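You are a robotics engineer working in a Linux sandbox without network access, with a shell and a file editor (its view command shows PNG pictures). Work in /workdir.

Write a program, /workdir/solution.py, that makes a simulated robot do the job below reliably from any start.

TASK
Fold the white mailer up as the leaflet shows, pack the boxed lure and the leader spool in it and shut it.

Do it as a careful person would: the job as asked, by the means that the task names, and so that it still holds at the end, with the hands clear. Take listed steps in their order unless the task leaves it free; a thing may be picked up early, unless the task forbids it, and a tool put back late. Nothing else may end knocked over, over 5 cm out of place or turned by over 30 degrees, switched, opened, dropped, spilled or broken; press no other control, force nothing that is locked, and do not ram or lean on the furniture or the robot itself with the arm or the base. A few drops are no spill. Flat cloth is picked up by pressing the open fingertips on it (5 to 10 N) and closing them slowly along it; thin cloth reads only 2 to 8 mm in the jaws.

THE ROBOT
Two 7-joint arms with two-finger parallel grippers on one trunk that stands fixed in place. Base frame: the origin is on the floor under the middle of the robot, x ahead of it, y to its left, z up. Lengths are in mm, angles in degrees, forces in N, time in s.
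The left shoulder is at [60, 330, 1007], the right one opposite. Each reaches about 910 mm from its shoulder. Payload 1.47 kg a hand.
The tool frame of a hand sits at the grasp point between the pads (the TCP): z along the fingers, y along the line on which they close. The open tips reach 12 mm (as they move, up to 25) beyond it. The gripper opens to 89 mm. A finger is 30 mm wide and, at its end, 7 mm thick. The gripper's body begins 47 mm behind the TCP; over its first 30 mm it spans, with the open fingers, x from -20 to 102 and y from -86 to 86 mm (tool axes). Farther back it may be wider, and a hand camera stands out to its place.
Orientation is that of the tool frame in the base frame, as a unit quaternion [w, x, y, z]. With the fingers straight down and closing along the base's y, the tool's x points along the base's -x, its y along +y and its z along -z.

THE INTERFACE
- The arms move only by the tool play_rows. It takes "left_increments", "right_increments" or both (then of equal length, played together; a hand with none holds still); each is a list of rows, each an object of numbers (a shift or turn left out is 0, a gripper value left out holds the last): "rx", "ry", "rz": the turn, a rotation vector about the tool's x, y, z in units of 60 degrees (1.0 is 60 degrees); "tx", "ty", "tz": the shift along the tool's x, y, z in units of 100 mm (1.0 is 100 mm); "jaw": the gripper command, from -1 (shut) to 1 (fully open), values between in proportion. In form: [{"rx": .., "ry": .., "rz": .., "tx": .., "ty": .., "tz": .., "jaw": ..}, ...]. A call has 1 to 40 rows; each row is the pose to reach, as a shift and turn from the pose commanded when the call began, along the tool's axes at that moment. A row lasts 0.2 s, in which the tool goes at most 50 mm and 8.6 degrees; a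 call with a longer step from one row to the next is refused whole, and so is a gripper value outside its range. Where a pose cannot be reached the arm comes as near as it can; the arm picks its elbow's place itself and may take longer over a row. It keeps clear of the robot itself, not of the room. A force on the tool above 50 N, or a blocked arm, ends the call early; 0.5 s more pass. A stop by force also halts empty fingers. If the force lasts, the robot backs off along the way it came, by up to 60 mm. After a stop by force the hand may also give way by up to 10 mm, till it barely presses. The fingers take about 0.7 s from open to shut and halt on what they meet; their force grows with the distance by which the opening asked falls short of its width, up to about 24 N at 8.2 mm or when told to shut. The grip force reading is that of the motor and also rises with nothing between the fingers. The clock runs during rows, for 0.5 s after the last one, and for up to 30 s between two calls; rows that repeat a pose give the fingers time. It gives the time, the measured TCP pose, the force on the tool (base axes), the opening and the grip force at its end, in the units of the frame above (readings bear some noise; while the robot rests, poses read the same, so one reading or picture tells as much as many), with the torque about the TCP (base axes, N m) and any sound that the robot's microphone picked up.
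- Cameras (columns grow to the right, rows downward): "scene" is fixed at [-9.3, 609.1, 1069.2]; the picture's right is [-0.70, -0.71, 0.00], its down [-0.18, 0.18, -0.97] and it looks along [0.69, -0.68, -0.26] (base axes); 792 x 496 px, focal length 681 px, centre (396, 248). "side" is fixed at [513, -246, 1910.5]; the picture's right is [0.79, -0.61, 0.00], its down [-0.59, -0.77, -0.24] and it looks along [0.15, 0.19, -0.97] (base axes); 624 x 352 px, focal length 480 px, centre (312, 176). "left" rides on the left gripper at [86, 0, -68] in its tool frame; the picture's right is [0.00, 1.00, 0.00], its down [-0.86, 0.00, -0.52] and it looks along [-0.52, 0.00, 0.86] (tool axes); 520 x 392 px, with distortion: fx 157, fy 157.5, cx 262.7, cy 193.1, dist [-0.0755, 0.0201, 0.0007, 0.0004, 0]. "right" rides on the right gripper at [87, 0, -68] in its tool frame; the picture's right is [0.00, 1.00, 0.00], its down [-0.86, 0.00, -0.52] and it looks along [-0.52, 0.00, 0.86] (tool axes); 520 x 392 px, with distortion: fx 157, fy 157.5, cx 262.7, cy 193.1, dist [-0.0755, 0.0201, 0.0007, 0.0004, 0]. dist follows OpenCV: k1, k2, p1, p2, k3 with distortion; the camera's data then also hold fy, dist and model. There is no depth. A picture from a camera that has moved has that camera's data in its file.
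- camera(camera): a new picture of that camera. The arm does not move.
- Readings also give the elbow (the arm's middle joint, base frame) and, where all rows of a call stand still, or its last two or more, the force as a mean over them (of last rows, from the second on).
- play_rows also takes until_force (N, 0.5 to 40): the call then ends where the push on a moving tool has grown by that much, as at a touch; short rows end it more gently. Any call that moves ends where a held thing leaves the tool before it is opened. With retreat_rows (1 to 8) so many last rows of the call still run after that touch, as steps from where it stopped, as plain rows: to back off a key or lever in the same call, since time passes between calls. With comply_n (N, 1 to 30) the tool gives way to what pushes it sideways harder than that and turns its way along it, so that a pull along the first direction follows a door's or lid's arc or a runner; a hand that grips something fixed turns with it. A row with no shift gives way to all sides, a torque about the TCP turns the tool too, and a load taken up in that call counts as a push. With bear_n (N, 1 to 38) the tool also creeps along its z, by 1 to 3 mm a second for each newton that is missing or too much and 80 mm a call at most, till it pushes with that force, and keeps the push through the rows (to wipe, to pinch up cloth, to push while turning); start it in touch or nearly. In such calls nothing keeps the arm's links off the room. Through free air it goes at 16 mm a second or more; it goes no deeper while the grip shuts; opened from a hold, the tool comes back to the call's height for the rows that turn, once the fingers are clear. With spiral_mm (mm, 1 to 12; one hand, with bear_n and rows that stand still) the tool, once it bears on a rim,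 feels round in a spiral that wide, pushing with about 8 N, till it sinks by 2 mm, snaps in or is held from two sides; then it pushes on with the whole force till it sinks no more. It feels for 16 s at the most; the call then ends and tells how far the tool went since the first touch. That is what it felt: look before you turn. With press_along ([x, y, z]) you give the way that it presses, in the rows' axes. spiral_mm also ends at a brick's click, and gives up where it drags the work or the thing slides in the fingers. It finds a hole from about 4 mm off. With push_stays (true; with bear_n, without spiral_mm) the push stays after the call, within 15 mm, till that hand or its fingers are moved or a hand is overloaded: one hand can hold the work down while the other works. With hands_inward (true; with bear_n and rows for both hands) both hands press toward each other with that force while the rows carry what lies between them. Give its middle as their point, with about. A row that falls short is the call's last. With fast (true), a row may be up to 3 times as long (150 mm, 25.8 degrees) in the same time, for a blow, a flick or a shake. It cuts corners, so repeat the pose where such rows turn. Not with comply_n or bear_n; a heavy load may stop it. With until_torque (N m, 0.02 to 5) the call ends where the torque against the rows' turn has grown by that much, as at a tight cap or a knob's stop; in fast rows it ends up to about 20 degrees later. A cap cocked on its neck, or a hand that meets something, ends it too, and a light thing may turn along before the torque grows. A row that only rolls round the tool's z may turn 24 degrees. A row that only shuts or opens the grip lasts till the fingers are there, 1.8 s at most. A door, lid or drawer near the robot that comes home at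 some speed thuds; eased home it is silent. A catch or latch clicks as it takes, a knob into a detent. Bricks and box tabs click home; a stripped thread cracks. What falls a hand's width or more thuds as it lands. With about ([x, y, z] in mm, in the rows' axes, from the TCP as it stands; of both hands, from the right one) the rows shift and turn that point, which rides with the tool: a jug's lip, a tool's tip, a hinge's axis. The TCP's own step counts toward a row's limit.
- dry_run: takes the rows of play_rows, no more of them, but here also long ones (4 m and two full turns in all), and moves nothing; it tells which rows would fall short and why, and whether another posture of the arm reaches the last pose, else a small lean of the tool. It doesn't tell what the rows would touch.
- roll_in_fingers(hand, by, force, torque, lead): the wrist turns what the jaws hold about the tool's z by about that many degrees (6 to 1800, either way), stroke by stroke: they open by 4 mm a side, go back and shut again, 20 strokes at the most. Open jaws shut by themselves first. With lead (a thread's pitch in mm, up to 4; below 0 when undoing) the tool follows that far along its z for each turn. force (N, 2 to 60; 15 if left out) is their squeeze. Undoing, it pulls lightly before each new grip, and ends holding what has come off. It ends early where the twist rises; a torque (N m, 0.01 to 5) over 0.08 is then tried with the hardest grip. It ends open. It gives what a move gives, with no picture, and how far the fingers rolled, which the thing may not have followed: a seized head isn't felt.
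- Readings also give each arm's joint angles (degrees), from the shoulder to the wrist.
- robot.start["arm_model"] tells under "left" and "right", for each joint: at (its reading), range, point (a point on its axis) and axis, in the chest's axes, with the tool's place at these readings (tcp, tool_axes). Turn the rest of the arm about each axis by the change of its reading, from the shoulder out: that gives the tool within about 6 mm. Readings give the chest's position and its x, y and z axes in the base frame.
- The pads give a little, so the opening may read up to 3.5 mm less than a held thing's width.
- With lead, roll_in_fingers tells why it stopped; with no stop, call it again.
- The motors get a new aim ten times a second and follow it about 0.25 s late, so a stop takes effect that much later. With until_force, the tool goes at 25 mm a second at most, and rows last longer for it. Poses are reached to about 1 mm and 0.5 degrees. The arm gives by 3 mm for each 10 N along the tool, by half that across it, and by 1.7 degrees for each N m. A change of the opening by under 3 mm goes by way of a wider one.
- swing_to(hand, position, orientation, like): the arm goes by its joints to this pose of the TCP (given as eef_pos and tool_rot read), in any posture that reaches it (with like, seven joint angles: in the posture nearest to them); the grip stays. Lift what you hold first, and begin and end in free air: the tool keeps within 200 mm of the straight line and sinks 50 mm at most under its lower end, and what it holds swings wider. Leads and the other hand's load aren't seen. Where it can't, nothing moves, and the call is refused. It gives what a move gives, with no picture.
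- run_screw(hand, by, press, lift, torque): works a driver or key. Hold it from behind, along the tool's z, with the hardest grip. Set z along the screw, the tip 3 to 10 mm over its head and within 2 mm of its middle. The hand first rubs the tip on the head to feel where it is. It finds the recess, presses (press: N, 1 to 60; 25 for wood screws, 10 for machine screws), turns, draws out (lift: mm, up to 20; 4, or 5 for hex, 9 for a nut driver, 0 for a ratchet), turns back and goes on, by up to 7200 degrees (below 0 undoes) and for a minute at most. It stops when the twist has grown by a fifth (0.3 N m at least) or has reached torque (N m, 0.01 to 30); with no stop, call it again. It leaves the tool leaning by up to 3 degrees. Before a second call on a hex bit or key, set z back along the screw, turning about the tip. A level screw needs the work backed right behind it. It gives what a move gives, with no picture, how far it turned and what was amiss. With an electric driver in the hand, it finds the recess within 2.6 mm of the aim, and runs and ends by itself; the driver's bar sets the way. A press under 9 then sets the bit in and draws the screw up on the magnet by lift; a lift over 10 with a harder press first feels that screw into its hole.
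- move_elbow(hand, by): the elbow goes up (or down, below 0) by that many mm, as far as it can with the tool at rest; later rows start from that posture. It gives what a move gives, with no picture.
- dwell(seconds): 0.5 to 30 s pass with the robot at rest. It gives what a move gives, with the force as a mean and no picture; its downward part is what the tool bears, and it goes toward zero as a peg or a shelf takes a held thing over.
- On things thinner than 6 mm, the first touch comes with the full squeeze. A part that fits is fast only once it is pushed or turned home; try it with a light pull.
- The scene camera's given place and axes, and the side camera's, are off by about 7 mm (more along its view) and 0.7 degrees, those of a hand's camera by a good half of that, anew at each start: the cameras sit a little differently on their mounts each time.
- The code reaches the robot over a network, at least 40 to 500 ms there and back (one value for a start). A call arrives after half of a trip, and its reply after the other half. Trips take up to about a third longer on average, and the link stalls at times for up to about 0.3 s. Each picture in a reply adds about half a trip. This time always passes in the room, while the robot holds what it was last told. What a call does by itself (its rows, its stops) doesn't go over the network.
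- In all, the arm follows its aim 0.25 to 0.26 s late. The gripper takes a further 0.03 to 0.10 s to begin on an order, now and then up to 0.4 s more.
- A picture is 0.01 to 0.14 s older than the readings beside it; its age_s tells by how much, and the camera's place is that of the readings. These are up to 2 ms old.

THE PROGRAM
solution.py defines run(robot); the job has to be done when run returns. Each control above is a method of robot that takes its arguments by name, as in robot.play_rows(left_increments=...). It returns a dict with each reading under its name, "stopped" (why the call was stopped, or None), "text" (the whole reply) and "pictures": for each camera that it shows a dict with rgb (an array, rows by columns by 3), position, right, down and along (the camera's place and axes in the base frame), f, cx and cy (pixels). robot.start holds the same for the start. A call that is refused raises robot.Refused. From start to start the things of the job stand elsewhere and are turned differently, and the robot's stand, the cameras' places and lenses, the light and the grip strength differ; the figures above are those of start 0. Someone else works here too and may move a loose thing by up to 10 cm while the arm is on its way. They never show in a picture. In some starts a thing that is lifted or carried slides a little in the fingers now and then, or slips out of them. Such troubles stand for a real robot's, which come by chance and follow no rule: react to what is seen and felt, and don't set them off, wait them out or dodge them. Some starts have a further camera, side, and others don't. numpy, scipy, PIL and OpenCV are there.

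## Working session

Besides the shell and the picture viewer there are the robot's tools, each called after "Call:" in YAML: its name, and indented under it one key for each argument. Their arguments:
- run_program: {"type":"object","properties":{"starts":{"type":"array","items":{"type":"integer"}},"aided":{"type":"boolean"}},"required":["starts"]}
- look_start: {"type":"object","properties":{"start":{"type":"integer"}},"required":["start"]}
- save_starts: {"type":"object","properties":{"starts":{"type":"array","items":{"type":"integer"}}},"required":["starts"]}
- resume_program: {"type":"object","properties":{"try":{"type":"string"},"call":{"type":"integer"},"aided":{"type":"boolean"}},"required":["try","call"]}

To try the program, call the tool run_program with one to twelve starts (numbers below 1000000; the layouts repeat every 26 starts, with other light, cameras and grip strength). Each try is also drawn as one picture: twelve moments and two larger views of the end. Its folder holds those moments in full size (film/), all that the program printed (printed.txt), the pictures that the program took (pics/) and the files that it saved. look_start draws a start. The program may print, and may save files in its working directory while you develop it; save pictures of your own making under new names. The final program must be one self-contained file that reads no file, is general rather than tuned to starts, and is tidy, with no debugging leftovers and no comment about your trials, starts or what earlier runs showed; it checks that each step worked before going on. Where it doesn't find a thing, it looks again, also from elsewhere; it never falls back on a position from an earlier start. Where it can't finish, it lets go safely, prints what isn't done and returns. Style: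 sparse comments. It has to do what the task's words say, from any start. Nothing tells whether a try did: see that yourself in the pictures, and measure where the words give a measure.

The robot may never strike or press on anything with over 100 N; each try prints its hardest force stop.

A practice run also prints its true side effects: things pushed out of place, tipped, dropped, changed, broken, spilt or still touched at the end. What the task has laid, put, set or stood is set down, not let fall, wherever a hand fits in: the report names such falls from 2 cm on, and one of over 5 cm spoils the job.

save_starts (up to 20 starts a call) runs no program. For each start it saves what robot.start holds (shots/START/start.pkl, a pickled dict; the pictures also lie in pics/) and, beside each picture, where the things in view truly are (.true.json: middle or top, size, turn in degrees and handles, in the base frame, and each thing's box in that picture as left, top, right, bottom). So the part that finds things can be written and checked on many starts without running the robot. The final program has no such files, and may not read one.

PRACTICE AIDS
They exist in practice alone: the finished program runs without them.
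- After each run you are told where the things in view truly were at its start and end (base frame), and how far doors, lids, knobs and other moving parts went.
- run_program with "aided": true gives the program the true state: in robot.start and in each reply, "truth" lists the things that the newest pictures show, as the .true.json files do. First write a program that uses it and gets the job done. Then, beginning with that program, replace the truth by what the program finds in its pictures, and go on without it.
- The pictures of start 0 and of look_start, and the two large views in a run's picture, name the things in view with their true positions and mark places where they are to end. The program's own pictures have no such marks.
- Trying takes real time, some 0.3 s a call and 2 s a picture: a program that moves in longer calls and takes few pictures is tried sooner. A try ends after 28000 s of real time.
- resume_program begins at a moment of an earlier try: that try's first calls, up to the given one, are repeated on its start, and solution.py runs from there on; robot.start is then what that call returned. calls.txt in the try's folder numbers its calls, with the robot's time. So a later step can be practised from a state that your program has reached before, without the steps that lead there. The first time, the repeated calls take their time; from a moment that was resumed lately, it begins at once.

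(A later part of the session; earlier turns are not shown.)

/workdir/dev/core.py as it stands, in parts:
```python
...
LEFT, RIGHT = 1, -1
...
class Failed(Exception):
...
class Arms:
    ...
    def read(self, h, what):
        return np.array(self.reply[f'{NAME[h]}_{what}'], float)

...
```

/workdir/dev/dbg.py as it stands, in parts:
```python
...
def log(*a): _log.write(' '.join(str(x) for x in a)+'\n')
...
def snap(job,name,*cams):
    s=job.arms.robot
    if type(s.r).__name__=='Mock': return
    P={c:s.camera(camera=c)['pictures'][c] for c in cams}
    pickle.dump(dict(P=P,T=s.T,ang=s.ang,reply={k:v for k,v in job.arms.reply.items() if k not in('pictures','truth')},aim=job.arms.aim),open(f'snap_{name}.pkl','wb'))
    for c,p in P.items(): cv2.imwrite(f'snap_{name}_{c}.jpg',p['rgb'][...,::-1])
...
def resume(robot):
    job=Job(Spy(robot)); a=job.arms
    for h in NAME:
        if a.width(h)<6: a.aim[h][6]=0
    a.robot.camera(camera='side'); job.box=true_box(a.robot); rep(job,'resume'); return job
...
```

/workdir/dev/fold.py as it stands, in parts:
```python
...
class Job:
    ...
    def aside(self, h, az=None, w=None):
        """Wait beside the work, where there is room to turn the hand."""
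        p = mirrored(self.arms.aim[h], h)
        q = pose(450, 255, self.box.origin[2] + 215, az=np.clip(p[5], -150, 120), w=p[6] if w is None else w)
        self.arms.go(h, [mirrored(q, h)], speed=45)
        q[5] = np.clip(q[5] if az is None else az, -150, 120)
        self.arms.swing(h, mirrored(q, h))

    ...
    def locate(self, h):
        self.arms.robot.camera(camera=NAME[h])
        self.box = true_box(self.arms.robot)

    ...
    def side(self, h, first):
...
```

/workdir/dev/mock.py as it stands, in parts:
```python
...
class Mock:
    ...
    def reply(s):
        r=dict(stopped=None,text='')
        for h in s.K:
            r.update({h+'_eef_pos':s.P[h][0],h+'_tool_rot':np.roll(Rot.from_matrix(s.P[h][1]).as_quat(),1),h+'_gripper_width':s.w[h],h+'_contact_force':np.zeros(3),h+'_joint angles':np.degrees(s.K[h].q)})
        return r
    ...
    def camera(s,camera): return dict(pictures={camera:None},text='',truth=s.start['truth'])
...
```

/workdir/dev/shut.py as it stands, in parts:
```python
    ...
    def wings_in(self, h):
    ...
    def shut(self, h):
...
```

```bash
cd /workdir/dev; cat fold.py
```

```text
# ---------------------------------------------------------------- folding; ways are written for the left hand

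def on_wall(a, r, hinge, out=1.4):
    """Distance from the middle and height of a point on the outer face of a wall that is raised by a."""
    return hinge + r * cos(a) + out * sin(a), 1.4 + r * sin(a) - out * cos(a)


def on_lid(back, lid, r, d=0):
    """The point r along the lid and d on its inner side, and the lid's axes (along, left, inner side)."""
    R = turn_y(-back - lid)
    return np.array([WALL_X + HEIGHT * cos(back), 0, 1.4 + HEIGHT * sin(back)]) + R @ [r, 0, d], R


def wing_grip(back, lid, wing, r, d, slant, w=0):
    """A pinch on the wing, r along its crease and d out from it, the hand slanting outward in its plane."""
    at, R = on_lid(back, lid, r)
    along, out = R[:, 0], R @ [0, cos(wing), sin(wing)]
    z, x = -cos(slant) * along - sin(slant) * out, sin(slant) * along - cos(slant) * out
    return oriented(at + [0, WING_Y, 0] + d * out, np.c_[x, np.cross(z, x), z], wing - 90, w)


class Job:
    def __init__(self, robot):
        self.arms = Arms(robot)
        self.box = None

    def move(self, ways, **options):
        self.arms.move({h: [self.box.pose(p, h) for p in way] for h, way in ways.items()}, **options)

    def go(self, h, way, **options):
        self.move({h: way}, **options)

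    def at(self, h):
        p = self.arms.aim[h].copy()
        p[:3], p[3:5], p[5] = self.box.local(p[:3]), p[3:5] @ self.box.R[:2, :2], p[5] - self.box.heading
        return mirrored(p, h)

    def aside(self, h, az=None, w=None):
        """Wait beside the work, where there is room to turn the hand."""
        p = mirrored(self.arms.aim[h], h)
        q = pose(450, 255, self.box.origin[2] + 215, az=np.clip(p[5], -150, 120), w=p[6] if w is None else w)
        self.arms.go(h, [mirrored(q, h)], speed=45)
        q[5] = np.clip(q[5] if az is None else az, -150, 120)
        self.arms.swing(h, mirrored(q, h))

    def reach(self, h, p, over=150):
        above = shifted(p, z=max(over - p[2], 0))
        if abs(self.at(h)[5] - p[5]) > 100:
            self.aside(h, p[5], p[6])
        self.go(h, [above, p], speed=35)

    def rise(self, h, to=150):
        p = self.at(h)
        if p[6] > 0:
            p[6] = min(p[6] + 5, 89)
        self.go(h, [shifted(p, z=10), shifted(p, z=max(to - p[2], 10))])

    def hold(self, h, p, force=22):
        self.reach(h, shifted(p, z=12))
        self.go(h, [shifted(p, z=-.3 * force)], speed=5, rest=2)
        self.arms.press(h, force, 3)

    def locate(self, h):
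        self.arms.robot.camera(camera=NAME[h])
        self.box = true_box(self.arms.robot)

    def slide(self, shift, turn):
        """Both hands press on the flat blank and draw it along the table."""
        start = self.box.point([15, 0, CARD])

        def at(h, f, z):
            a = turn * (f - .5)
            return pose(*(start + f * shift + turn_z(a) @ [0, 112 * h, z]), turn_z(a)[:2, :2] @ [-10, 0], a, edge=-1)
        arms = self.arms
        arms.move({h: [at(h, 0, 70), at(h, 0, 10)] for h in NAME}, speed=40)
        arms.move({h: [at(h, 0, -3)] for h in NAME}, speed=5, rest=1)
        arms.move({h: [at(h, f, -3) for f in np.linspace(0, 1, 9)[1:]] for h in NAME}, speed=12, rest=1)
        rep(self, 'slid', LEFT, RIGHT)
        arms.move({h: [at(h, 1, 10), at(h, 1, 90)] for h in NAME}, speed=40)

    def square_up(self, to):
        """The fingertips slip on the card, so each stroke goes farther than the blank has to."""
        for _ in range(14):
            turn = wrap(to.heading - self.box.heading)
            if abs(turn) < 3 and np.all(np.abs(to.origin - self.box.origin) < [7, 15, 1]):
                return
            goal = np.array([565, -10, to.origin[2]]) if abs(turn) > 45 else to.point([15, 0, 0])
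            shift = goal - self.box.point([15, 0, 0])
            self.slide(np.clip(1.6 * shift, [-110, -90, 0], [60, 90, 0]), np.clip(1.8 * turn, -90, 90))
            nominal(self, box=to)
            self.locate(LEFT)
            rep(self, 'squared')
        raise Failed('the blank could not be squared up')

    def break_front(self, h):
        def at(a, r=50):
            return pose(-WALL_X - r * cos(a), 45, r * sin(a), (-30, 10), -180, edge=-1)
        self.reach(h, at(-22, 90))
        nominal(self, front=None, left_front_ear=None, right_front_ear=None)
        self.go(h, [at(a) for a in span(-25, 45, 7)], speed=8, rest=2)
        rep(self, 'F up', h)
        expect(self, 'front', 30)
        self.go(h, [at(a) for a in span(45, 5, 10)] + [at(5, 85), shifted(at(5, 85), z=145)], speed=25)
        nominal(self, front=22, left_front_ear=0, right_front_ear=0)
        rep(self, 'F rel')

    def break_back(self, h):
        def at(a, into, twist=0):
            x, y = np.array([WALL_X + 162 * cos(a), 102]) - into * np.array([cos(18), sin(18)])
            return pose(x, y, 162 * sin(a) - .5, turn_z(18)[:2, :2] @ [5, twist], 108, 70, pad=-1)
        self.reach(h, shifted(at(0, -6), z=12))
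        self.go(h, [at(0, -6), at(0, -6), at(0, 5)], speed=3, rest=2)
        rep(self, 'B push', h)
        nominal(self, back=None, lid=None, tuck=None, left_wing=None, right_wing=None, left_back_ear=None, right_back_ear=None)
        self.go(h, [at(4.5, 5), at(4.5, 5, 28)], speed=5, turn=5, rest=2)
        rep(self, 'B twist', h)
        self.go(h, [at(a, 6, 28) for a in span(5, 68, 3.5)], speed=11, rest=2)
        rep(self, 'B up', h)
        expect(self, 'back', 45)
        self.go(h, [at(a, 2, 28) for a in span(68, 30, 6)] + [at(30, -15, 28), shifted(at(30, -15, 28), y=90, z=30)], speed=25)
        nominal(self, back=25, lid=0, tuck=0, left_wing=0, right_wing=0, left_back_ear=0, right_back_ear=0)
        rep(self, 'B rel')

    def flip_back(self, h):
        def at(a, out=0):
            r, drop, y = (np.interp(a, [70, 95, 115, 135, 146], v) for v in
                          ([167, 150, 135, 90, 50], [18, 0, 0, 0, 0], [97, 97, 70, 30, 10]))
            return pose(WALL_X + r * cos(a) + out, y, r * sin(a) - drop + 2, (0, 20), 0, edge=-1)
        self.go(h, [shifted(at(30, 15), y=90, z=30), shifted(at(30, 15), y=60), at(30, 15)], rest=1)
        nominal(self, back=None, lid=None, tuck=None, left_wing=None, right_wing=None, left_back_ear=None, right_back_ear=None)
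        self.go(h, [at(a) for a in span(30, 150, 5.5)], speed=25, rest=2)
        rep(self, 'B flip', h)
        self.go(h, [at(a) for a in span(150, 70, 6)] + [at(70, 15), shifted(at(70, 15), y=120)], speed=30)
        nominal(self, back=72, lid=0, tuck=0, left_wing=0, right_wing=0, left_back_ear=0, right_back_ear=0)
        self.aside(h, -180)
        rep(self, 'B rel')
        expect(self, 'back', 65)

    def flip_front(self, h):
        def at(a, r=48):
            x, z = on_wall(a, r, WALL_X)
            return pose(-x, 45, z, (-30, 10), -180, edge=-1)
        self.reach(h, at(5, 90))
        nominal(self, front=None, left_front_ear=None, right_front_ear=None)
        self.go(h, [at(a) for a in span(5, 140, 12)], speed=12)
        for a in (150, 158, 166):
            self.go(h, [at(a)], speed=4, rest=3)
            rep(self, f'F flip {a}', h)
        self.go(h, [at(a) for a in span(162, 70, 12)] + [shifted(at(70), x=-25), shifted(at(70), x=-25, z=100)], speed=25)
        nominal(self, front=80, left_front_ear=0, right_front_ear=0)
        rep(self, 'F rel')
        expect(self, 'front', 70)

    def fold_ear(self, h, end):
        """end = 1 for the back wall's ear, -1 for the front wall's."""
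        def at(a, gap=0):
            lean = (-25 * a / 135, 40 - 10 * a / 135) if end > 0 else (0, 15)
            normal = np.array([end * cos(a), sin(a), 0])
            clear = np.abs(normal @ axes(pose(0, 0, 0, lean, 90))[:, :2]) @ [15, 6.5] + 1.4 + gap
            x, y, _ = [end * (WALL_X + 2 - 36 * sin(a)), EAR_Y + 36 * cos(a), 0] + clear * normal
            return pose(x, y, 20, lean, 90)
        name = NAME[h] + (' back ear' if end > 0 else ' front ear')
        self.reach(h, shifted(at(0, 22), y=60 if end > 0 else 0))
        nominal(self, **{name: None})
        self.go(h, [at(0, 22)] + [at(a) for a in span(0, 145, 14)], speed=12, rest=2)
        rep(self, name, h)
        self.go(h, [at(a) for a in span(145, 60, 15)] + [at(60, 20), shifted(at(60, 20), y=30), shifted(at(60, 20), y=30, z=130)], speed=30)
        nominal(self, **{name: 72})
        rep(self, 'ear rel')
        expect(self, name, 50)

    def pinch_front(self, h):
        p = pose(-WALL_X - 1, 35, 32, (0, 20), 90, 52)
        self.reach(h, shifted(p, x=-9))
        nominal(self, front=None)
        self.go(h, [shifted(p, w=0)] * 3 + [shifted(p, z=-2, w=0), shifted(p, z=-4, w=0)], rest=2)
        self.arms.press(h, 12)
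        rep(self, 'pinch F', h)

    def draw_box(self, h, to):
        """The hand that pinches a wall slides the box to another place."""
        p = self.at(h)
        self.go(h, [shifted(p, z=2)], speed=4)
        self.box = to
        nominal(self, box=to)
        self.go(h, [shifted(p, z=2), p], speed=15, rest=2)

    def let_go(self, h, w=46):
        p = self.at(h)
        self.go(h, [shifted(p, z=3), shifted(p, z=3, w=w), shifted(p, z=3, w=w), shifted(p, z=150 - p[2], w=w)])

    def crease_inner(self, h):
        def walk(a, into, twist=0):
            return pose(-10, TOP_Y + 6.8 * cos(a / 2) + 58.9 * cos(a) - into, 6.8 * sin(a / 2) + 58.9 * sin(a) - .5,
                        (twist, 10), 0, 46, pad=1)

        def sweep(a, r=46):
            y, z = on_wall(a, r, INNER_Y)
            return pose(0, y, z + np.interp(a, [110, 172], [2, 9]), (0, 25), 90, edge=-1)
        name = NAME[h] + ' inner'
        self.reach(h, shifted(walk(0, -7), z=12))
        self.go(h, [walk(0, -7), walk(0, -7), walk(0, 5)], speed=3, rest=2)
        rep(self, 'inner push', h)
        nominal(self, **{name: None})
        self.go(h, [walk(10, 6), walk(10, 6, 25)], speed=5, turn=5, rest=2)
        rep(self, 'inner twist', h)
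        self.go(h, [walk(a, 6, 25) for a in span(10, 63, 6)], speed=7, rest=2)
        rep(self, 'inner up', h)
        expect(self, name, 40)
        self.go(h, [walk(a, 0, 25) for a in span(63, 32, 10)] + [walk(32, -12, 25), shifted(walk(32, -12, 25), z=40)], speed=20)
        nominal(self, **{name: 28})
        self.reach(h, sweep(14, 88), 95)
        nominal(self, **{name: None})
        self.go(h, [sweep(a) for a in span(18, 172, 10)], speed=12, rest=2)
        rep(self, 'inner flip', h)
        self.go(h, [sweep(a) for a in span(172, 85, 12)] + [shifted(sweep(85), y=25), shifted(sweep(85), y=25, z=50)], speed=25)
        nominal(self, **{name: 86, NAME[h] + ' top': 2})
        rep(self, 'inner rel')

    def crease_outer(self, h):
        def lift(a, w=0):
            lean = -a / 2
            y, z = SIDE_Y + 68 * cos(a + 1) + 28 * sin(lean), 1.4 + 68 * sin(a + 1) + 28 * cos(lean)
            return pose(-25, y, z, (-10 - a / 4, lean), 0, w)

        def push(a, r=54):
            return pose(0, *on_wall(a, r, SIDE_Y), (0, 35), 90, edge=-1)
        self.reach(h, shifted(lift(0, 44), y=5), 95)
        nominal(self, **{NAME[h] + k: None for k in (' inner', ' top', ' outer')})
        self.go(h, [lift(0)], rest=4)
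        rep(self, 'pinch inner', h)
        self.go(h, [lift(a) for a in span(0, 54, 6)], speed=7, rest=2)
        rep(self, 'outer up', h)
        self.go(h, [lift(a) for a in span(54, 26, 8)] + [lift(26, 40)] * 3, speed=10)
        self.go(h, [backed(lift(26, 40), 50), shifted(lift(0), y=30, z=85)])
        nominal(self, **{NAME[h] + k: v for k, v in ((' inner', 84), (' top', 2), (' outer', 22))})
        rep(self, 'outer rel')
        expect(self, NAME[h] + ' outer', 15)
        self.reach(h, push(10, 100), 110)
        nominal(self, **{NAME[h] + k: None for k in (' inner', ' top', ' outer')})
        self.go(h, [push(14, 60)] + [push(a) for a in span(24, 93, 9)], speed=10, rest=2)
        rep(self, 'outer raised', h)
        self.go(h, [push(a) for a in span(93, 45, 12)] + [push(38, 95), shifted(push(38, 95), z=90)], speed=25)
        nominal(self, **{NAME[h] + k: v for k, v in ((' inner', 84), (' top', 2), (' outer', 48))})
        rep(self, 'outer rel')
        expect(self, NAME[h] + ' outer', 38)

    def hold_back(self, h):
        """Pinch the flat wing and stand the back wall upright by it."""
        def at(a, w=0, down=0):
            return wing_grip(a, 0, 0, 55 - down, 30, 50, w)
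        self.reach(h, backed(at(70, 60), 45))
        nominal(self, back=None, lid=None, tuck=None, left_wing=None, right_wing=None, left_back_ear=None, right_back_ear=None)
        self.go(h, [at(70, 60), at(70)], speed=15, rest=3)
        self.go(h, [at(70, 0, 3)] + [at(a, 0, 3) for a in span(74, 92, 3)], rest=2)
        rep(self, 'hold B', h)

    def roll_side(self, h):
        def at(a):
            y, z = on_wall(a, 68, SIDE_Y)
            return pose(-5, y - 12 * sin(22), z - 12 * cos(22), (0, 22), -180, 89, pad=-1)

        def grip(z, lean, w):
            return pose(-5, SIDE_Y + 1, z, (-10 * (1 - lean / 22), lean), -180, w, pad=-1)
        self.reach(h, shifted(at(40), y=10))
        nominal(self, **{NAME[h] + k: None for k in (' inner', ' top', ' outer')})
        self.go(h, [at(a) for a in span(40, 88, 7)], speed=10, rest=2)
        rep(self, 'side 90', h, -h)
        nominal(self, **{NAME[h] + k: 90 for k in (' front ear', ' back ear')})
        for g in ((58, 22, 55), (48, 10, 48), (38, 0, 42), (28, 0, 32), (22, 0, 20), (22, 0, 0), (22, 0, 0)):
            self.go(h, [grip(*g)], speed=6, turn=5, rest=3)
            rep(self, f'grip {g}', h, -h)
        p = with_tip(grip(22, 0, 10), 0, 0)
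        self.go(h, [shifted(p, z=-5, w=0)], speed=2, rest=3)
        rep(self, 'down', h, -h)
        self.go(h, [shifted(p, w=36)], rest=2)
        nominal(self, **{NAME[h] + k: 90 for k in (' inner', ' top', ' outer')})
        self.rise(h)
        rep(self, 'side rel')
        expect(self, NAME[h] + ' outer', 80)

    def walls(self):
        h = LEFT
        self.aside(h, -180)
        self.hold(-h, pose(-5, 10, CARD, (0, 20), 90, 56))
        self.locate(-h)
        rep(self, 'hold', -h)
        self.break_front(h)
        self.break_back(h)
        self.rise(-h)
        self.hold(-h, pose(0, 168, CARD, (0, 20), 90, 70), 25)
        self.locate(h)
        rep(self, 'hold', -h)
        self.flip_back(h)
        self.rise(-h)
        self.locate(h)
        self.hold(-h, pose(20, 45, CARD, (-5, 0), -180, 50))
        self.locate(h)
        rep(self, 'hold', -h)
        self.flip_front(h)
        self.rise(-h)

    def ears(self):
        for h in (LEFT, RIGHT):
            self.aside(h, 90, 0)
            self.locate(h)
            self.pinch_front(-h)
            self.locate(h)
            for end in (1, -1):
                self.fold_ear(h, end)
            if h == LEFT:
                self.let_go(-h)
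                nominal(self, front=80)
        self.aside(RIGHT, 0)
        self.draw_box(LEFT, Frame(600, 10, self.box.origin[2], 0))

    def side(self, h, first):
        self.aside(h, 0)
        self.locate(h)
        if not first:
            self.pinch_front(-h)
            self.locate(h)
        self.crease_inner(h)
        self.locate(h)
        self.crease_outer(h)
        self.aside(h, -180, 89)
        if first:
            self.let_go(-h)
            nominal(self, front=80)
            self.locate(h)
            self.hold_back(-h)
        self.locate(h)
        self.roll_side(h)
        if first:
            p = shifted(self.at(-h), z=2)
            self.go(-h, [p] + [shifted(p, w=40)] * 2 + [backed(p, 60, 40)])
            nominal(self, back=87, lid=0, tuck=0, left_wing=0, right_wing=0, left_back_ear=75, right_back_ear=90)
        else:
            self.let_go(-h)
        nominal(self, front=87)
        rep(self, 'all rel')
```

```bash
cd /workdir/dev; cat shut.py r1.py dbg.py mk; cat /workdir/lg
```

```text
    def break_tuck(self, h):
        def at(a, gap=0):
            crease, R = on_lid(89, 0, TUCK_X - LID_X)
            return pose(*(crease + R @ turn_y(-a) @ [40, 0, -9 - gap] + [0, 30, 0]), (0, 20), 90)
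        self.reach(h, at(-6, 18), 270)
        nominal(self, tuck=None)
        self.go(h, [at(a) for a in span(-6, 62, 8)], speed=10, rest=2)
        rep(self, 'T broken', h, -h)
        self.go(h, [at(a) for a in span(62, 20, 10)] + [at(15, 15), shifted(at(15, 15), y=130, z=20)], speed=25)
        nominal(self, tuck=24)
        rep(self, 'T rel')

    def wings_in(self, h):
        def grip(wing, lid=0, w=0):
            slant = np.interp(wing, [0, 95], [42, 22])
            return shifted(wing_grip(89, lid, wing, 72, 34, slant, w), z=-3 * (w == 0))

        def push(wing, lid=0, gap=0):
            at, R = on_lid(89, lid, 72)
            normal = R @ [0, sin(wing), -cos(wing)]
            clear = np.abs(normal @ axes(pose(0, 0, 0, (0, 30), 90))[:, :2]) @ [15, 6.5] + 1.4 + gap
            return pose(*(at + [0, WING_Y, 0] + 34 * R @ [0, cos(wing), sin(wing)] + clear * normal), (0, 30), 90)
        self.aside(h, -90, 50)
        self.aside(-h, 90, 0)
        self.locate(h)
        self.reach(h, backed(grip(0, 0, 50), 45))
        nominal(self, **{NAME[h] + ' wing': None})
        self.go(h, [grip(0, 0, 50), shifted(grip(0), z=3)], speed=15, rest=3)
        self.go(h, [grip(0)], rest=2)
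        rep(self, 'pinch W', h)
        self.break_tuck(-h)
        self.reach(-h, push(0, 0, 22), 230)
        nominal(self, **{NAME[-h] + ' wing': None})
        self.go(-h, [push(a) for a in span(0, 96, 8)], speed=10, rest=2)
        rep(self, 'wing pushed', h, -h)
        self.go(h, [grip(a) for a in span(0, 95, 5)], rest=2)
        rep(self, 'wing rolled', h, -h)
        nominal(self, lid=None, tuck=None)
        for a, b in ((0, 16), (16, 32), (32, 46)):
            self.move({h: [grip(95, k) for k in span(a, b, 2)], -h: [push(96, min(k, 32)) for k in span(a, b, 2)]}, rest=2)
            rep(self, f'lid {b}', h, -h)
        nominal(self, lid=45, tuck=24, **{NAME[-h] + ' wing': 90})
        self.go(-h, [push(96, 32, 40)])
        self.go(h, [grip(91, 46)])
        self.steady(-h)
        p = grip(91, 46, 16)
        self.go(h, [p] * 3 + [backed(p, 70), shifted(backed(p, 70), y=60, z=40)], speed=25)
        nominal(self, **{NAME[h] + ' wing': 90})
        rep(self, 'wings rel', -h)

    def steady(self, h):
        """Bear on the top of a side wall."""
        p = pose(-8, 102, HEIGHT + CARD - .5, (0, 6), 90, 40)
        self.go(h, [shifted(p, y=20, z=30), shifted(p, z=8)], speed=20, rest=2)
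        self.go(h, [shifted(p, z=-2.5)], speed=4, rest=2)
        self.arms.press(h, 9)
        rep(self, 'steady', h)

    def shut(self, h):
        def on_tuck(lid, tuck, gap=0, lean=-18, w=89):
            crease, R = on_lid(89, lid, TUCK_X - LID_X)
            return pose(*(crease + R @ turn_y(-tuck) @ [38, 0, -1.4 - gap] + [0, 25, 0]), (lean, 0), 90, w, pad=1)

        def across(lid, tuck):
            p = on_tuck(lid, tuck)
            x, _, z = on_lid(89, lid, 50, -1.4)[0] - p[:3]
            return on_tuck(lid, tuck, 0, -np.degrees(np.arctan2(z, x)), np.hypot(x, z))

        def on_top(lid, r):
            return pose(*(on_lid(89, lid, r, -1.4)[0] + [0, 25, 0]), (0, 0), 90, 89, pad=-1)
        self.aside(h, 90, 89)
        self.locate(h)
        rep(self, 'before shut')
        self.reach(h, on_tuck(44, 20, 22), 220)
        nominal(self, lid=None, tuck=None, left_wing=None, right_wing=None)
        for a, b in ((20, 50), (50, 80), (80, 112)):
            self.go(h, [on_tuck(np.interp(k, [20, 80], [44, 50]), k) for k in span(a, b, 7)], speed=7, rest=2)
            rep(self, f'tuck {b}', h, -h)
        self.go(h, [across(52, 112)], speed=7, rest=2)
        rep(self, 'across', h, -h)
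        for a, b in ((52, 62), (62, 69)):
            self.go(h, [across(k, 112) for k in span(a, b, 2)], speed=5, rest=2)
            rep(self, f'lid {b}', h, -h)
        self.go(h, [on_top(69, 55)], speed=7, rest=2)
        rep(self, 'tuck rel', h)
        self.go(h, [on_top(a, 55 + (a - 69)) for a in span(69, 93, 3)], speed=4, rest=2)
        rep(self, 'lid 93', h, -h)
        self.arms.press(h, 12)
        rep(self, 'lid pressed', h)
        self.rise(-h)
        self.rise(h)
        rep(self, 'lid rel')
        self.aside(h)
        for _ in range(3):
            self.arms.reply = self.arms.robot.dwell(seconds=5)
            rep(self, 'end')

def run(robot):
    job=Job(Spy(robot)); job.box=true_box(job.arms.robot)
    try:
        for h in NAME: job.arms.swing(h,pose(450,255*h,980,az=-25*h))
        job.square_up(Frame(505,10,740,0))
        job.walls(); snap(job,'walls','scene')
        job.ears(); snap(job,'ears','scene')
        job.side(RIGHT,True); job.side(LEFT,False)
        job.aside(LEFT); job.aside(RIGHT); snap(job,'sides','scene','left','right'); job.locate(LEFT)
        job.wings_in(LEFT); job.shut(LEFT)
    except Failed as e: log('FAILED',e)

import pickle
np.set_printoptions(precision=1, suppress=True, linewidth=200)
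_log=open('log.txt','w',buffering=1)
_el=open('elbow.txt','w',buffering=1)
def log(*a): _log.write(' '.join(str(x) for x in a)+'\n')
TN={'front wall':'front','back wall':'back','lid':'lid','tuck flap':'tuck'}
SH={'front':'F','back':'B','lid':'L','tuck':'T'}
for _s in ('left','right'):
    for _k,_v,_a in (('front ear','front ear','fe'),('back ear','back ear','be'),('outer wall','outer','o'),('wall top','top','t'),('inner wall','inner','i'),('lid wing','wing','w')):
        TN[_s+' '+_k]=_s+' '+_v; SH[_s+' '+_v]=_s[0]+_a
class Spy:
    """wraps the robot: counts calls, keeps the truth"""
    def __init__(s,r):
        s.r=r; s.start=r.start; s.Refused=r.Refused; s.n=0; s.T={}; s.ang={}; s.shown={}; s.take(r.start); s.M=None; s.snd=''
    def take(s,rep):
        t=rep.get('truth')
        if t:
            if isinstance(t,dict): t=t.get('things',t)
            for x in t:
                s.T[x['name']]=x
                k=x['name'][13:]
                if k in TN: s.ang[TN[k]]=x['now']
        return rep
    def __getattr__(s,k):
        def f(**kw):
            s.n+=1; r=s.take(getattr(s.r,k)(**kw))
            if 'left_elbow' in r and k!='camera': _el.write(f"{s.n} "+' | '.join(f"e{np.int32(r[h+'_elbow'])} t{np.int32(r[h+'_eef_pos'])} j{np.int32(r[h+'_joint angles'])}" for h in('left','right'))+'\n')
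            if r.get('stopped'): log(f'  [{s.n}] STOP',r['stopped'][:110])
            for l in r['text'].split('\n'):
                if 'sound' in l or 'click' in l or 'thud' in l: log(f'  [{s.n}]',l[:100])
            return r
        return f
def true_box(spy):
    m=spy.T['white mailer']; return Frame(m['centre'][0],m['centre'][1],740,wrap(m['yaw']+90))
def rep(job,tag,*hands):
    a=job.arms; s=a.robot
    if type(s.r).__name__=='Mock': return s.r.note(tag)
    o=[]
    for h in hands: o.append(f"{NAME[h][0]}F{job.box.R.T@a.force(h)} w{a.width(h):.0f}")
    for k,v in s.ang.items():
        if abs(v-s.shown.get(k,0))>1.5: o.append(f'{SH[k]}={v:.0f}'); s.shown[k]=v
    m=s.T.get('white mailer')
    if m:
        M=np.array([*m['centre'],wrap(m['yaw']+90),m['tilt']])
        if s.M is None or np.abs(M-s.M).max()>1.1: o.append('M'+str([int(round(x)) for x in M])); s.M=M
    log(f'[{s.n}] {tag}:',*o)
def nominal(job,**kw):
    r=job.arms.robot.r
    if type(r).__name__=='Mock': r.state.update({k.replace('_',' '):v for k,v in kw.items()})
def snap(job,name,*cams):
    s=job.arms.robot
    if type(s.r).__name__=='Mock': return
    P={c:s.camera(camera=c)['pictures'][c] for c in cams}
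    pickle.dump(dict(P=P,T=s.T,ang=s.ang,reply={k:v for k,v in job.arms.reply.items() if k not in('pictures','truth')},aim=job.arms.aim),open(f'snap_{name}.pkl','wb'))
    for c,p in P.items(): cv2.imwrite(f'snap_{name}_{c}.jpg',p['rgb'][...,::-1])
def expect(job,name,lo,hi=200):
    s=job.arms.robot
    if type(s.r).__name__=='Mock': return
    if not lo<=s.ang.get(name,-99)<=hi: s.camera(camera='scene'); s.camera(camera='side')
    if not lo<=s.ang.get(name,-99)<=hi: snap(job,'fail','scene'); raise Failed(f'{name}={s.ang.get(name)}')
def resume(robot):
    job=Job(Spy(robot)); a=job.arms
    for h in NAME:
        if a.width(h)<6: a.aim[h][6]=0
    a.robot.camera(camera='side'); job.box=true_box(a.robot); rep(job,'resume'); return job
def drift(arms,h,tag):
    if type(arms.robot.r).__name__!='Mock': _el.write(f'   {tag} {NAME[h][0]} {(arms.measured(h,arms.aim[h])-arms.aim[h])[:6]}\n')
def angle(job,name,default):
    s=job.arms.robot
    return default if type(s.r).__name__=='Mock' else s.ang.get(name,default)
def true_item(job,name):
    t=job.arms.robot.T[name]; return Frame(*t['centre'][:2],740,t['yaw'])
#!/bin/bash
cd /workdir/dev; cat core.py model.py dbg.py "$@" > ../solution.py
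#!/bin/bash
cd /workdir; n=$(ls runs | tail -1 | cut -c1-3); for d in runs/${n}_*${2}; do echo "== $d"; cut -c1-${W:-200} $d/log.txt | tail -${1:-60}; grep -A8 Traceback $d/printed.txt | tail -4; done
```

```bash
cd /workdir; ./lg 50; ls runs | tail; cat runs/034*23/calls.txt | tail -15; ls start0/pics
```

```text
== runs/034_start20
[5] slid: lF[ 1.7 -0.3  6.9] w0 rF[-4.1  0.4  7.3] w0 M[605, -43, 742, 116, 0]
[7] squared:
[10] slid: lF[0.4 0.  5.8] w0 rF[-2.7 -1.   5. ] w0 M[592, -39, 741, 87, 0]
[12] squared:
[15] slid: lF[0.5 1.8 6.6] w0 rF[-2.6 -3.2  7. ] w0 M[590, -38, 742, 57, 0]
[17] squared:
[20] slid: lF[-0.5 -0.2  6.1] w0 rF[-1.4 -2.7  7.7] w0 M[559, -26, 741, 11, 0]
[22] squared:
[25] slid: lF[0.7 0.1 5.9] w0 rF[ 2.4 -2.   3.7] w0 M[521, 0, 741, 6, 0]
[27] squared:
[30] slid: lF[ 0.5 -1.7  6.1] w0 rF[ 2.9 -0.8  4.7] w0 M[507, 10, 741, 0, 0]
[32] squared:
[40] hold: rF[-3.  -0.5 20.8] w58
[42] F up: lF[-3.   0.6 -2.3] w0 F=47
[43] F rel: F=21
[47] B push: lF[8.8 1.5 0.2] w72
[48] B twist: lF[ 5.6  1.4 -0.1] w71 L=3 B=3
[49] B up: lF[1.2 1.4 0.3] w70 L=11 B=63 lw=8
[50] B rel: L=0 B=26 lw=1
[57] hold: rF[-3.7 -0.6 25.6] w74
[59] B flip: lF[ 2.9  3.  12.1] w0 rbe=-7 B=141 lbe=-7
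[62] B rel: rbe=-1 B=70 lbe=-1 M[503, 10, 742, 2, 0]
[72] hold: rF[-2.6 -1.7 19.4] w52
[75] F flip 150: lF[-8.   1.5  8.6] w0 rfe=-20 lfe=-20 F=144 M[505, 11, 741, 1, 0]
[76] F flip 158: lF[-10.8   3.   14.8] w0 rfe=-38 lfe=-38 F=150
[77] F flip 166: lF[-13.5   6.   25.2] w0 rfe=-54 lfe=-54 F=154
[78] F rel: rfe=-26 lfe=-26 F=87
[89] pinch F: rF[-2.   0.1 10.7] w3 B=68 F=90
[92] left back ear: lF[-0.   0.6  0.4] w0 B=70 lbe=138
[93] ear rel: B=67 lbe=72
[95] left front ear: lF[0.7 0.1 0.3] w0 lfe=147 M[505, 9, 741, 1, 0]
[96] ear rel: lfe=78
[104] pinch F: lF[-1.4 -0.4  9.2] w3 B=66
[107] right back ear: rF[-0.5 -0.3  0.5] w0 rbe=138 B=69
[108] ear rel: rbe=72
[110] right front ear: rF[ 0.8 -0.6  0.4] w0 rfe=146
[111] ear rel: rfe=77
[121] inner push: rF[-0.3 -6.9  4.2] w47 B=67 M[599, 10, 741, 0, 0]
[122] inner twist: rF[ 0.3 -5.6  0.6] w47 rt=5 ri=5 M[600, 13, 741, 0, 0]
[123] inner up: rF[-1.2 -3.3  3.2] w46 rt=45 ri=18
FAILED right inner=18.3
== runs/034_start23
[5] slid: lF[0.9 3.1 6.9] w0 rF[ 0.9 -0.1  5.3] w0 M[500, 3, 741, 0, 0]
[7] squared:
[15] hold: rF[-3.3 -1.7 21.2] w58
[17] F up: lF[-3.5  0.  -1.8] w0 F=46
[18] F rel: F=21
[22] B push: lF[ 8.   1.2 -0.3] w71
[23] B twist: lF[5.4 2.1 0.2] w71 B=2 L=2
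[24] B up: lF[2.1 2.2 2.2] w70 B=58 L=17 lw=11
[25] B rel: B=22 L=5 lw=1
[32] hold: rF[-3.1 -1.  23.3] w72
[34] B flip: lF[ 3.2  3.  12.4] w0 rbe=-7 B=141 lbe=-7 M[498, 2, 741, 0, 0]
[37] B rel: rbe=-1 B=70 lbe=-1 M[494, 3, 742, 2, 0]
[47] hold: rF[-2.  -1.1 19.9] w52
[50] F flip 150: lF[-8.6  2.9  8.4] w0 rfe=-20 F=144 lfe=-20
[51] F flip 158: lF[-11.1   3.9  13.3] w0 rfe=-36 F=149 lfe=-36 M[496, 3, 741, 1, 0]
[52] F flip 166: lF[-13.7   5.9  24.9] w0 rfe=-51 F=153 lfe=-51
[53] F rel: rfe=-22 F=86 lfe=-22
[63] pinch F: rF[-2.1 -0.6 10.7] w3 B=68 F=90
[66] left back ear: lF[0.1 1.  0.5] w0 B=72 lbe=137
[67] ear rel: B=68 lbe=71
[69] left front ear: lF[1.1 0.9 0.3] w0 lfe=146
[70] ear rel: lfe=77
[76] pinch F: lF[-1.7  0.7 10. ] w3 B=67
[79] right back ear: rF[-0.5 -0.   0.6] w0 rbe=137 B=70
[80] ear rel: rbe=71 B=68
[82] right front ear: rF[ 0.9 -0.6  0.1] w0 rfe=150
[83] ear rel: rfe=78
[93] inner push: rF[-0.5 -5.8  2.8] w47 B=66 M[602, 12, 741, 0, 0]
[94] inner twist: rF[-0.5 -4.6  0.7] w47 ri=4 rt=4 M[602, 14, 741, 1, 0]
[95] inner up: rF[-1.5 -3.8  3.5] w47 ri=20 rt=42
FAILED right inner=20.0
029_start23
030_start13
030_start20
030_start23
031_start16
032_start16
033_start20
033_start23
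034_start20
034_start23
84 210.9 s play_rows
85 213.4 s swing_to
86 214.2 s play_rows
87 217.0 s play_rows
88 217.1 s camera
89 217.9 s play_rows
90 218.7 s swing_to
91 218.8 s camera
92 221.2 s play_rows
93 224.0 s play_rows
94 226.6 s play_rows
95 229.6 s play_rows
96 229.7 s camera
97 229.8 s camera
98 229.9 s camera
000_left.json
000_left.png
000_right.json
000_right.png
000_scene.json
000_scene.png
000_side.json
000_side.png
```

View /workdir/start0/pics/000_scene.png

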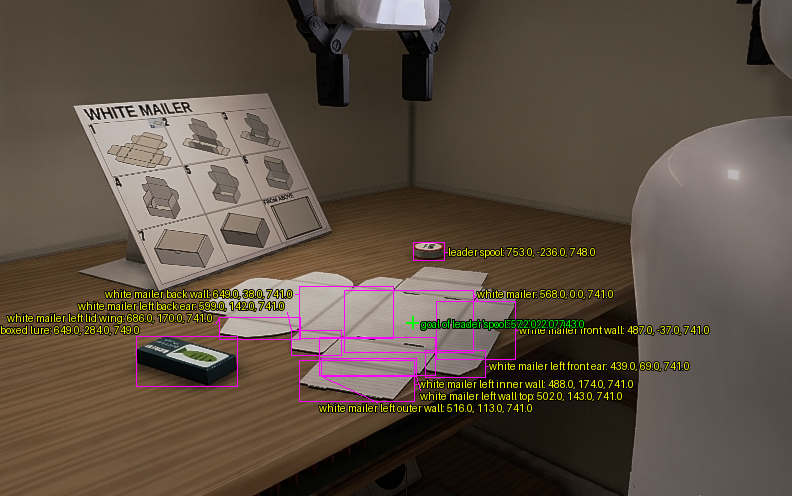

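```bash
cd /workdir/dev; python3 - <<'E'
s=open('dbg.py').read()
s=s.replace("""    if not lo<=s.ang.get(name,-99)<=hi: s.camera(camera='scene'); s.camera(camera='side')
    if not lo<=s.ang.get(name,-99)<=hi: snap(job,'fail','scene'); raise Failed(f'{name}={s.ang.get(name)}')""","""    v=lambda: s.ang.get(name,-99)+(s.ang.get(name[:-5]+'top',0) if name.endswith('inner') else 0)
    if not lo<=v()<=hi: s.camera(camera='scene'); s.camera(camera='side')
    if not lo<=v()<=hi: snap(job,'fail','scene'); raise Failed(f'{name}={v()}')""")
open('dbg.py','w').write(s)
E
cat > r2.py <<'E'

def run(robot):
    job=resume(robot)
    try:
        job.side(RIGHT,True); job.side(LEFT,False)
        job.aside(LEFT); job.aside(RIGHT); snap(job,'sides','scene','left','right'); job.locate(LEFT)
        job.wings_in(LEFT); job.shut(LEFT)
    except Failed as e: log('FAILED',e)
E
./mk fold.py shut.py r2.py
```

```text
(no output)
```

Call:
resume_program:
  try: "034_start23"
  call: 88
  aided: true

```text
start 23: the program ran to its end; ended at 319 s after 46 calls; force stops 0; side effects: mailer left dust is still touched; picture: runs/035_start23/film.png
truly, at the start (base frame, mm): white mailer middle [572.0, 48.0, 741.0], turned -94.0 degrees; boxed lure middle [781.0, 262.0, 749.0], turned 99.0 degrees; white mailer inside top [576.0, 47.0, 743.0], turned -94.0 degrees; leader spool middle [652.0, -338.0, 748.0], turned 86.0 degrees; white mailer right inner wall middle [557.0, -143.0, 741.0], turned to 0.0 degrees (shut 90.0, open 0.0); white mailer right wall top middle [559.0, -110.0, 741.0], turned to 0.0 degrees (shut 90.0, open 0.0); white mailer right outer wall middle [562.0, -76.0, 741.0], turned to -0.0 degrees (shut 90.0, open 0.0); white mailer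 right back ear middle [651.0, -75.0, 741.0], turned to 0.0 degrees (shut 90.0, open 0.0); white mailer right front ear middle [475.0, -61.0, 741.0], turned to -0.0 degrees (shut 90.0, open 0.0); white mailer right lid wing middle [741.0, -70.0, 741.0], turned to 0.0 degrees (shut 90.0, open 0.0); white mailer back wall middle [661.0, 41.0, 741.0], turned to -0.0 degrees (shut 90.0, open 0.0); white mailer front wall middle [483.0, 55.0, 741.0], turned to 0.0 degrees (shut 90.0, open 0.0); white mailer lid middle [749.0, 34.0, 741.0], turned to -0.0 degrees (shut 90.0, open 0.0)
truly, at the end (base frame, mm): white mailer middle [599.0, 5.0, 743.0], turned -87.0 degrees; boxed lure middle [781.0, 262.0, 749.0], turned 99.0 degrees; white mailer inside top [603.0, 6.0, 745.0], turned -87.0 degrees; leader spool middle [652.0, -338.0, 748.0], turned 86.0 degrees; white mailer left lid wing middle [657.0, 115.0, 860.0], turned to -3.1 degrees (shut 90.0, open 0.0); white mailer right lid wing middle [666.0, -94.0, 865.0], turned to 0.0 degrees (shut 90.0, open 0.0); white mailer right inner wall middle [604.0, -94.0, 807.0], turned to 39.8 degrees (shut 90.0, open 0.0); white mailer left back ear middle [630.0, 105.0, 772.0], turned to 72.9 degrees (shut 90.0, open 0.0); white mailer tuck flap middle [658.0, 12.0, 946.0], turned to -0.0 degrees (shut 90.0, open 0.0); white mailer lid middle [661.0, 11.0, 862.0], turned to 6.4 degrees (shut 90.0, open 0.0); white mailer right wall top middle [605.0, -125.0, 795.0], turned to 73.1 degrees (shut 90.0, open 0.0); white mailer right front ear middle [568.0, -89.0, 776.0], turned to 83.1 degrees (shut 90.0, open 0.0); white mailer right back ear middle [639.0, -85.0, 776.0], turned to 82.9 degrees (shut 90.0, open 0.0); white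 mailer right outer wall middle [605.0, -107.0, 769.0], turned to 49.0 degrees (shut 90.0, open 0.0); white mailer left front ear middle [559.0, 100.0, 772.0], turned to 76.4 degrees (shut 90.0, open 0.0); white mailer left outer wall middle [593.0, 129.0, 742.0], turned to 1.5 degrees (shut 90.0, open 0.0)
truly, parts that move: white mailer right inner wall turns from 90 (shut) to 0 (open) degrees: 0 at the start, 0 to 77.2 on the way, 39.8 at the end; white mailer right wall top turns from 90 (shut) to 0 (open) degrees: 0 at the start, -0.7 to 145.6 on the way, 73.1 at the end; white mailer right outer wall turns from 90 (shut) to 0 (open) degrees: -0 at the start, -0 to 90.4 on the way, 49 at the end; white mailer right back ear turns from 90 (shut) to 0 (open) degrees: 0 at the start, -6.5 to 136.7 on the way, 82.9 at the end; white mailer right front ear turns from 90 (shut) to 0 (open) degrees: -0 at the start, -50.8 to 149.7 on the way, 83.1 at the end; white mailer right lid wing turns from 90 (shut) to 0 (open) degrees: 0 at the start, 0 to 0 on the way, 0 at the end; white mailer back wall turns from 90 (shut) to 0 (open) degrees: -0 at the start, -0 to 140 on the way, 85.8 at the end; white mailer front wall turns from 90 (shut) to 0 (open) degrees: 0 at the start, 0 to 153 on the way, 86 at the end
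```

```bash
cd /workdir; ./lg 50; ls runs/035*/ runs/035*/film
```

```text
== runs/035_start23
[1] resume: F=90 lfe=77 lbe=73 B=66 rfe=78 rbe=73 M[600, 10, 742, 0, 0]
[6] inner push: rF[ 0.1 -5.8  4.3] w47 M[600, 12, 742, 0, 0]
[7] inner twist: rF[-0.3 -4.6  0.6] w47 ri=4 rt=4 M[601, 14, 741, 1, 0]
[8] inner up: rF[-0.1 -3.9  3.2] w47 ri=19 rt=43
[11] inner flip: rF[-1.7 -2.9  5.5] w0 rfe=90 rbe=90 ri=10 rt=146 M[601, 12, 741, 1, 0]
[12] inner rel: rfe=78 rbe=74 ri=6 rt=76
[15] pinch inner: rF[-0.5  2.9  0.3] w3 ri=10 rt=80 M[600, 8, 742, 0, 0]
[16] outer up: rF[-2.3 -1.1 -1.3] w4 F=92 rfe=88 ro=50 ri=4 rt=62 M[605, 10, 749, 0, 5]
[18] outer rel: F=89 rfe=80 ro=21 ri=6 rt=70 M[602, 10, 743, 0, 1]
[20] outer raised: rF[ 0.6 -2.7 -0.7] w0 B=63 rfe=90 rbe=103 ro=90 rt=61
[21] outer rel: rfe=86 rbe=74 ro=44
[30] hold B: lF[0.3 1.3 9.4] w3 F=86 B=85 rfe=82 rbe=79 L=7 lw=-2 M[599, 9, 743, 2, 1]
[33] side 90: rF[-0.5 -1.3  0.4] w89 lF[-0.   1.1  9.4] w3 F=82 rfe=90 rbe=89 ro=89 rt=68
[34] grip (58, 22, 55): rF[-0.1 -0.8  0.1] w55 lF[0.1 1.7 9.3] w3 ro=87 rt=74
[35] grip (48, 10, 48): rF[ 0.2 -0.9  2.9] w48 lF[-0.2  0.1  9.8] w3 ri=20 rt=86 M[597, 11, 743, 1, 1]
[36] grip (38, 0, 42): rF[0.4 0.1 2.3] w42 lF[-0.3  0.2  9.6] w3 F=86 ro=88 ri=34 rt=98
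[37] grip (28, 0, 32): rF[0.5 1.4 1.3] w32 lF[-0.4  0.4  9.6] w3 ri=52
[38] grip (22, 0, 20): rF[1.7 2.6 4.4] w23 lF[-0.3 -1.1 10.4] w3 ri=63
[39] grip (22, 0, 0): rF[2.1 7.2 5.3] w21 lF[-1.  -3.6  9.7] w3 ri=76 rt=89 M[598, 6, 742, 2, 1]
[40] grip (22, 0, 0): rF[2.1 6.6 6.1] w21 lF[-0.8 -3.8  9.6] w3
[41] down: rF[-0.5 -1.1 12.7] w20 lF[-0.2 -5.   9.9] w3 ri=77
[43] side rel: rfe=83 rbe=83 ro=49 ri=40 rt=73
FAILED right outer=49.0
runs/035_start23/:
calls.txt
elbow.txt
film
film.png
log.txt
pics
printed.txt
snap_fail.pkl
snap_fail_scene.jpg
solution.py

runs/035_start23/film:
00_0s.png
01_22s.png
02_51s.png
03_72s.png
04_93s.png
05_120s.png
06_143s.png
07_178s.png
08_211s.png
09_245s.png
10_302s.png
11_319s.png
```

```bash
cd /workdir; tail -16 runs/035*/calls.txt; cat > dev/r3.py <<'E'

def run(robot):
    job=resume(robot); a=job.arms
    snap(job,'a','scene','left','right','side')
    log(a.reply['text'])
    for k,v in a.robot.T.items(): log(k,{x:y for x,y in v.items() if x not in('name','box')})
E
cd dev; ./mk fold.py shut.py r3.py
```

```text
119 294.9 s camera
120 297.8 s play_rows
121 300.3 s play_rows
122 302.3 s play_rows
123 304.1 s play_rows
124 306.4 s play_rows
125 308.0 s play_rows
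126 309.6 s play_rows
127 311.7 s play_rows
128 313.1 s play_rows
129 315.1 s play_rows
130 316.5 s play_rows
131 318.2 s play_rows
132 318.3 s camera
133 318.4 s camera
134 318.5 s camera
```

Call:
resume_program:
  try: "035_start23"
  call: 128
  aided: true

```text
start 23: the program ran to its end; ended at 313 s after 5 calls; force stops 0; side effects: mailer left dust is still touched; mailer right side is still touched; mailer right inner is still touched; picture: runs/036_start23/film.png
truly, at the start (base frame, mm): white mailer middle [572.0, 48.0, 741.0], turned -94.0 degrees; boxed lure middle [781.0, 262.0, 749.0], turned 99.0 degrees; white mailer inside top [576.0, 47.0, 743.0], turned -94.0 degrees; leader spool middle [652.0, -338.0, 748.0], turned 86.0 degrees; white mailer right inner wall middle [557.0, -143.0, 741.0], turned to 0.0 degrees (shut 90.0, open 0.0); white mailer right wall top middle [559.0, -110.0, 741.0], turned to 0.0 degrees (shut 90.0, open 0.0); white mailer right outer wall middle [562.0, -76.0, 741.0], turned to -0.0 degrees (shut 90.0, open 0.0); white mailer right back ear middle [651.0, -75.0, 741.0], turned to 0.0 degrees (shut 90.0, open 0.0); white mailer right front ear middle [475.0, -61.0, 741.0], turned to -0.0 degrees (shut 90.0, open 0.0); white mailer right lid wing middle [741.0, -70.0, 741.0], turned to 0.0 degrees (shut 90.0, open 0.0); white mailer back wall middle [661.0, 41.0, 741.0], turned to -0.0 degrees (shut 90.0, open 0.0); white mailer front wall middle [483.0, 55.0, 741.0], turned to 0.0 degrees (shut 90.0, open 0.0); white mailer lid middle [749.0, 34.0, 741.0], turned to -0.0 degrees (shut 90.0, open 0.0)
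truly, at the end (base frame, mm): white mailer middle [597.0, 5.0, 741.0], turned -88.0 degrees; boxed lure middle [781.0, 262.0, 749.0], turned 99.0 degrees; white mailer inside top [601.0, 5.0, 743.0], turned -88.0 degrees; leader spool middle [652.0, -338.0, 748.0], turned 86.0 degrees; white mailer right wall top middle [601.0, -85.0, 802.0], turned to 96.4 degrees (shut 90.0, open 0.0); white mailer right inner wall middle [600.0, -72.0, 774.0], turned to 65.0 degrees (shut 90.0, open 0.0); white mailer right outer wall middle [601.0, -89.0, 772.0], turned to 89.0 degrees (shut 90.0, open 0.0); white mailer left lid wing middle [656.0, 112.0, 861.0], turned to -2.6 degrees (shut 90.0, open 0.0); white mailer right front ear middle [566.0, -86.0, 772.0], turned to 89.4 degrees (shut 90.0, open 0.0); white mailer right lid wing middle [663.0, -97.0, 861.0], turned to 0.0 degrees (shut 90.0, open 0.0); white mailer front wall middle [536.0, 3.0, 772.0], turned to 86.1 degrees (shut 90.0, open 0.0); white mailer back wall middle [658.0, 8.0, 772.0], turned to 86.2 degrees (shut 90.0, open 0.0); white mailer left back ear middle [629.0, 104.0, 772.0], turned to 72.9 degrees (shut 90.0, open 0.0); white mailer lid middle [659.0, 8.0, 860.0], turned to 5.4 degrees (shut 90.0, open 0.0); white mailer tuck flap middle [656.0, 8.0, 944.0], turned to -0.0 degrees (shut 90.0, open 0.0); white mailer left front ear middle [558.0, 100.0, 772.0], turned to 76.5 degrees (shut 90.0, open 0.0)
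truly, parts that move: white mailer right inner wall turns from 90 (shut) to 0 (open) degrees: 0 at the start, 0 to 65 on the way, 65 at the end; white mailer right wall top turns from 90 (shut) to 0 (open) degrees: 0 at the start, -0.3 to 145.4 on the way, 96.4 at the end; white mailer right outer wall turns from 90 (shut) to 0 (open) degrees: -0 at the start, -0.1 to 90.2 on the way, 89 at the end; white mailer right back ear turns from 90 (shut) to 0 (open) degrees: 0 at the start, 0 to 102.6 on the way, 89.4 at the end; white mailer right front ear turns from 90 (shut) to 0 (open) degrees: -0 at the start, -0 to 90 on the way, 89.4 at the end; white mailer right lid wing turns from 90 (shut) to 0 (open) degrees: 0 at the start, 0 to 0 on the way, 0 at the end; white mailer back wall turns from 90 (shut) to 0 (open) degrees: -0 at the start, -0 to 86.3 on the way, 86.2 at the end; white mailer front wall turns from 90 (shut) to 0 (open) degrees: 0 at the start, 0 to 92.2 on the way, 86.1 at the end
```

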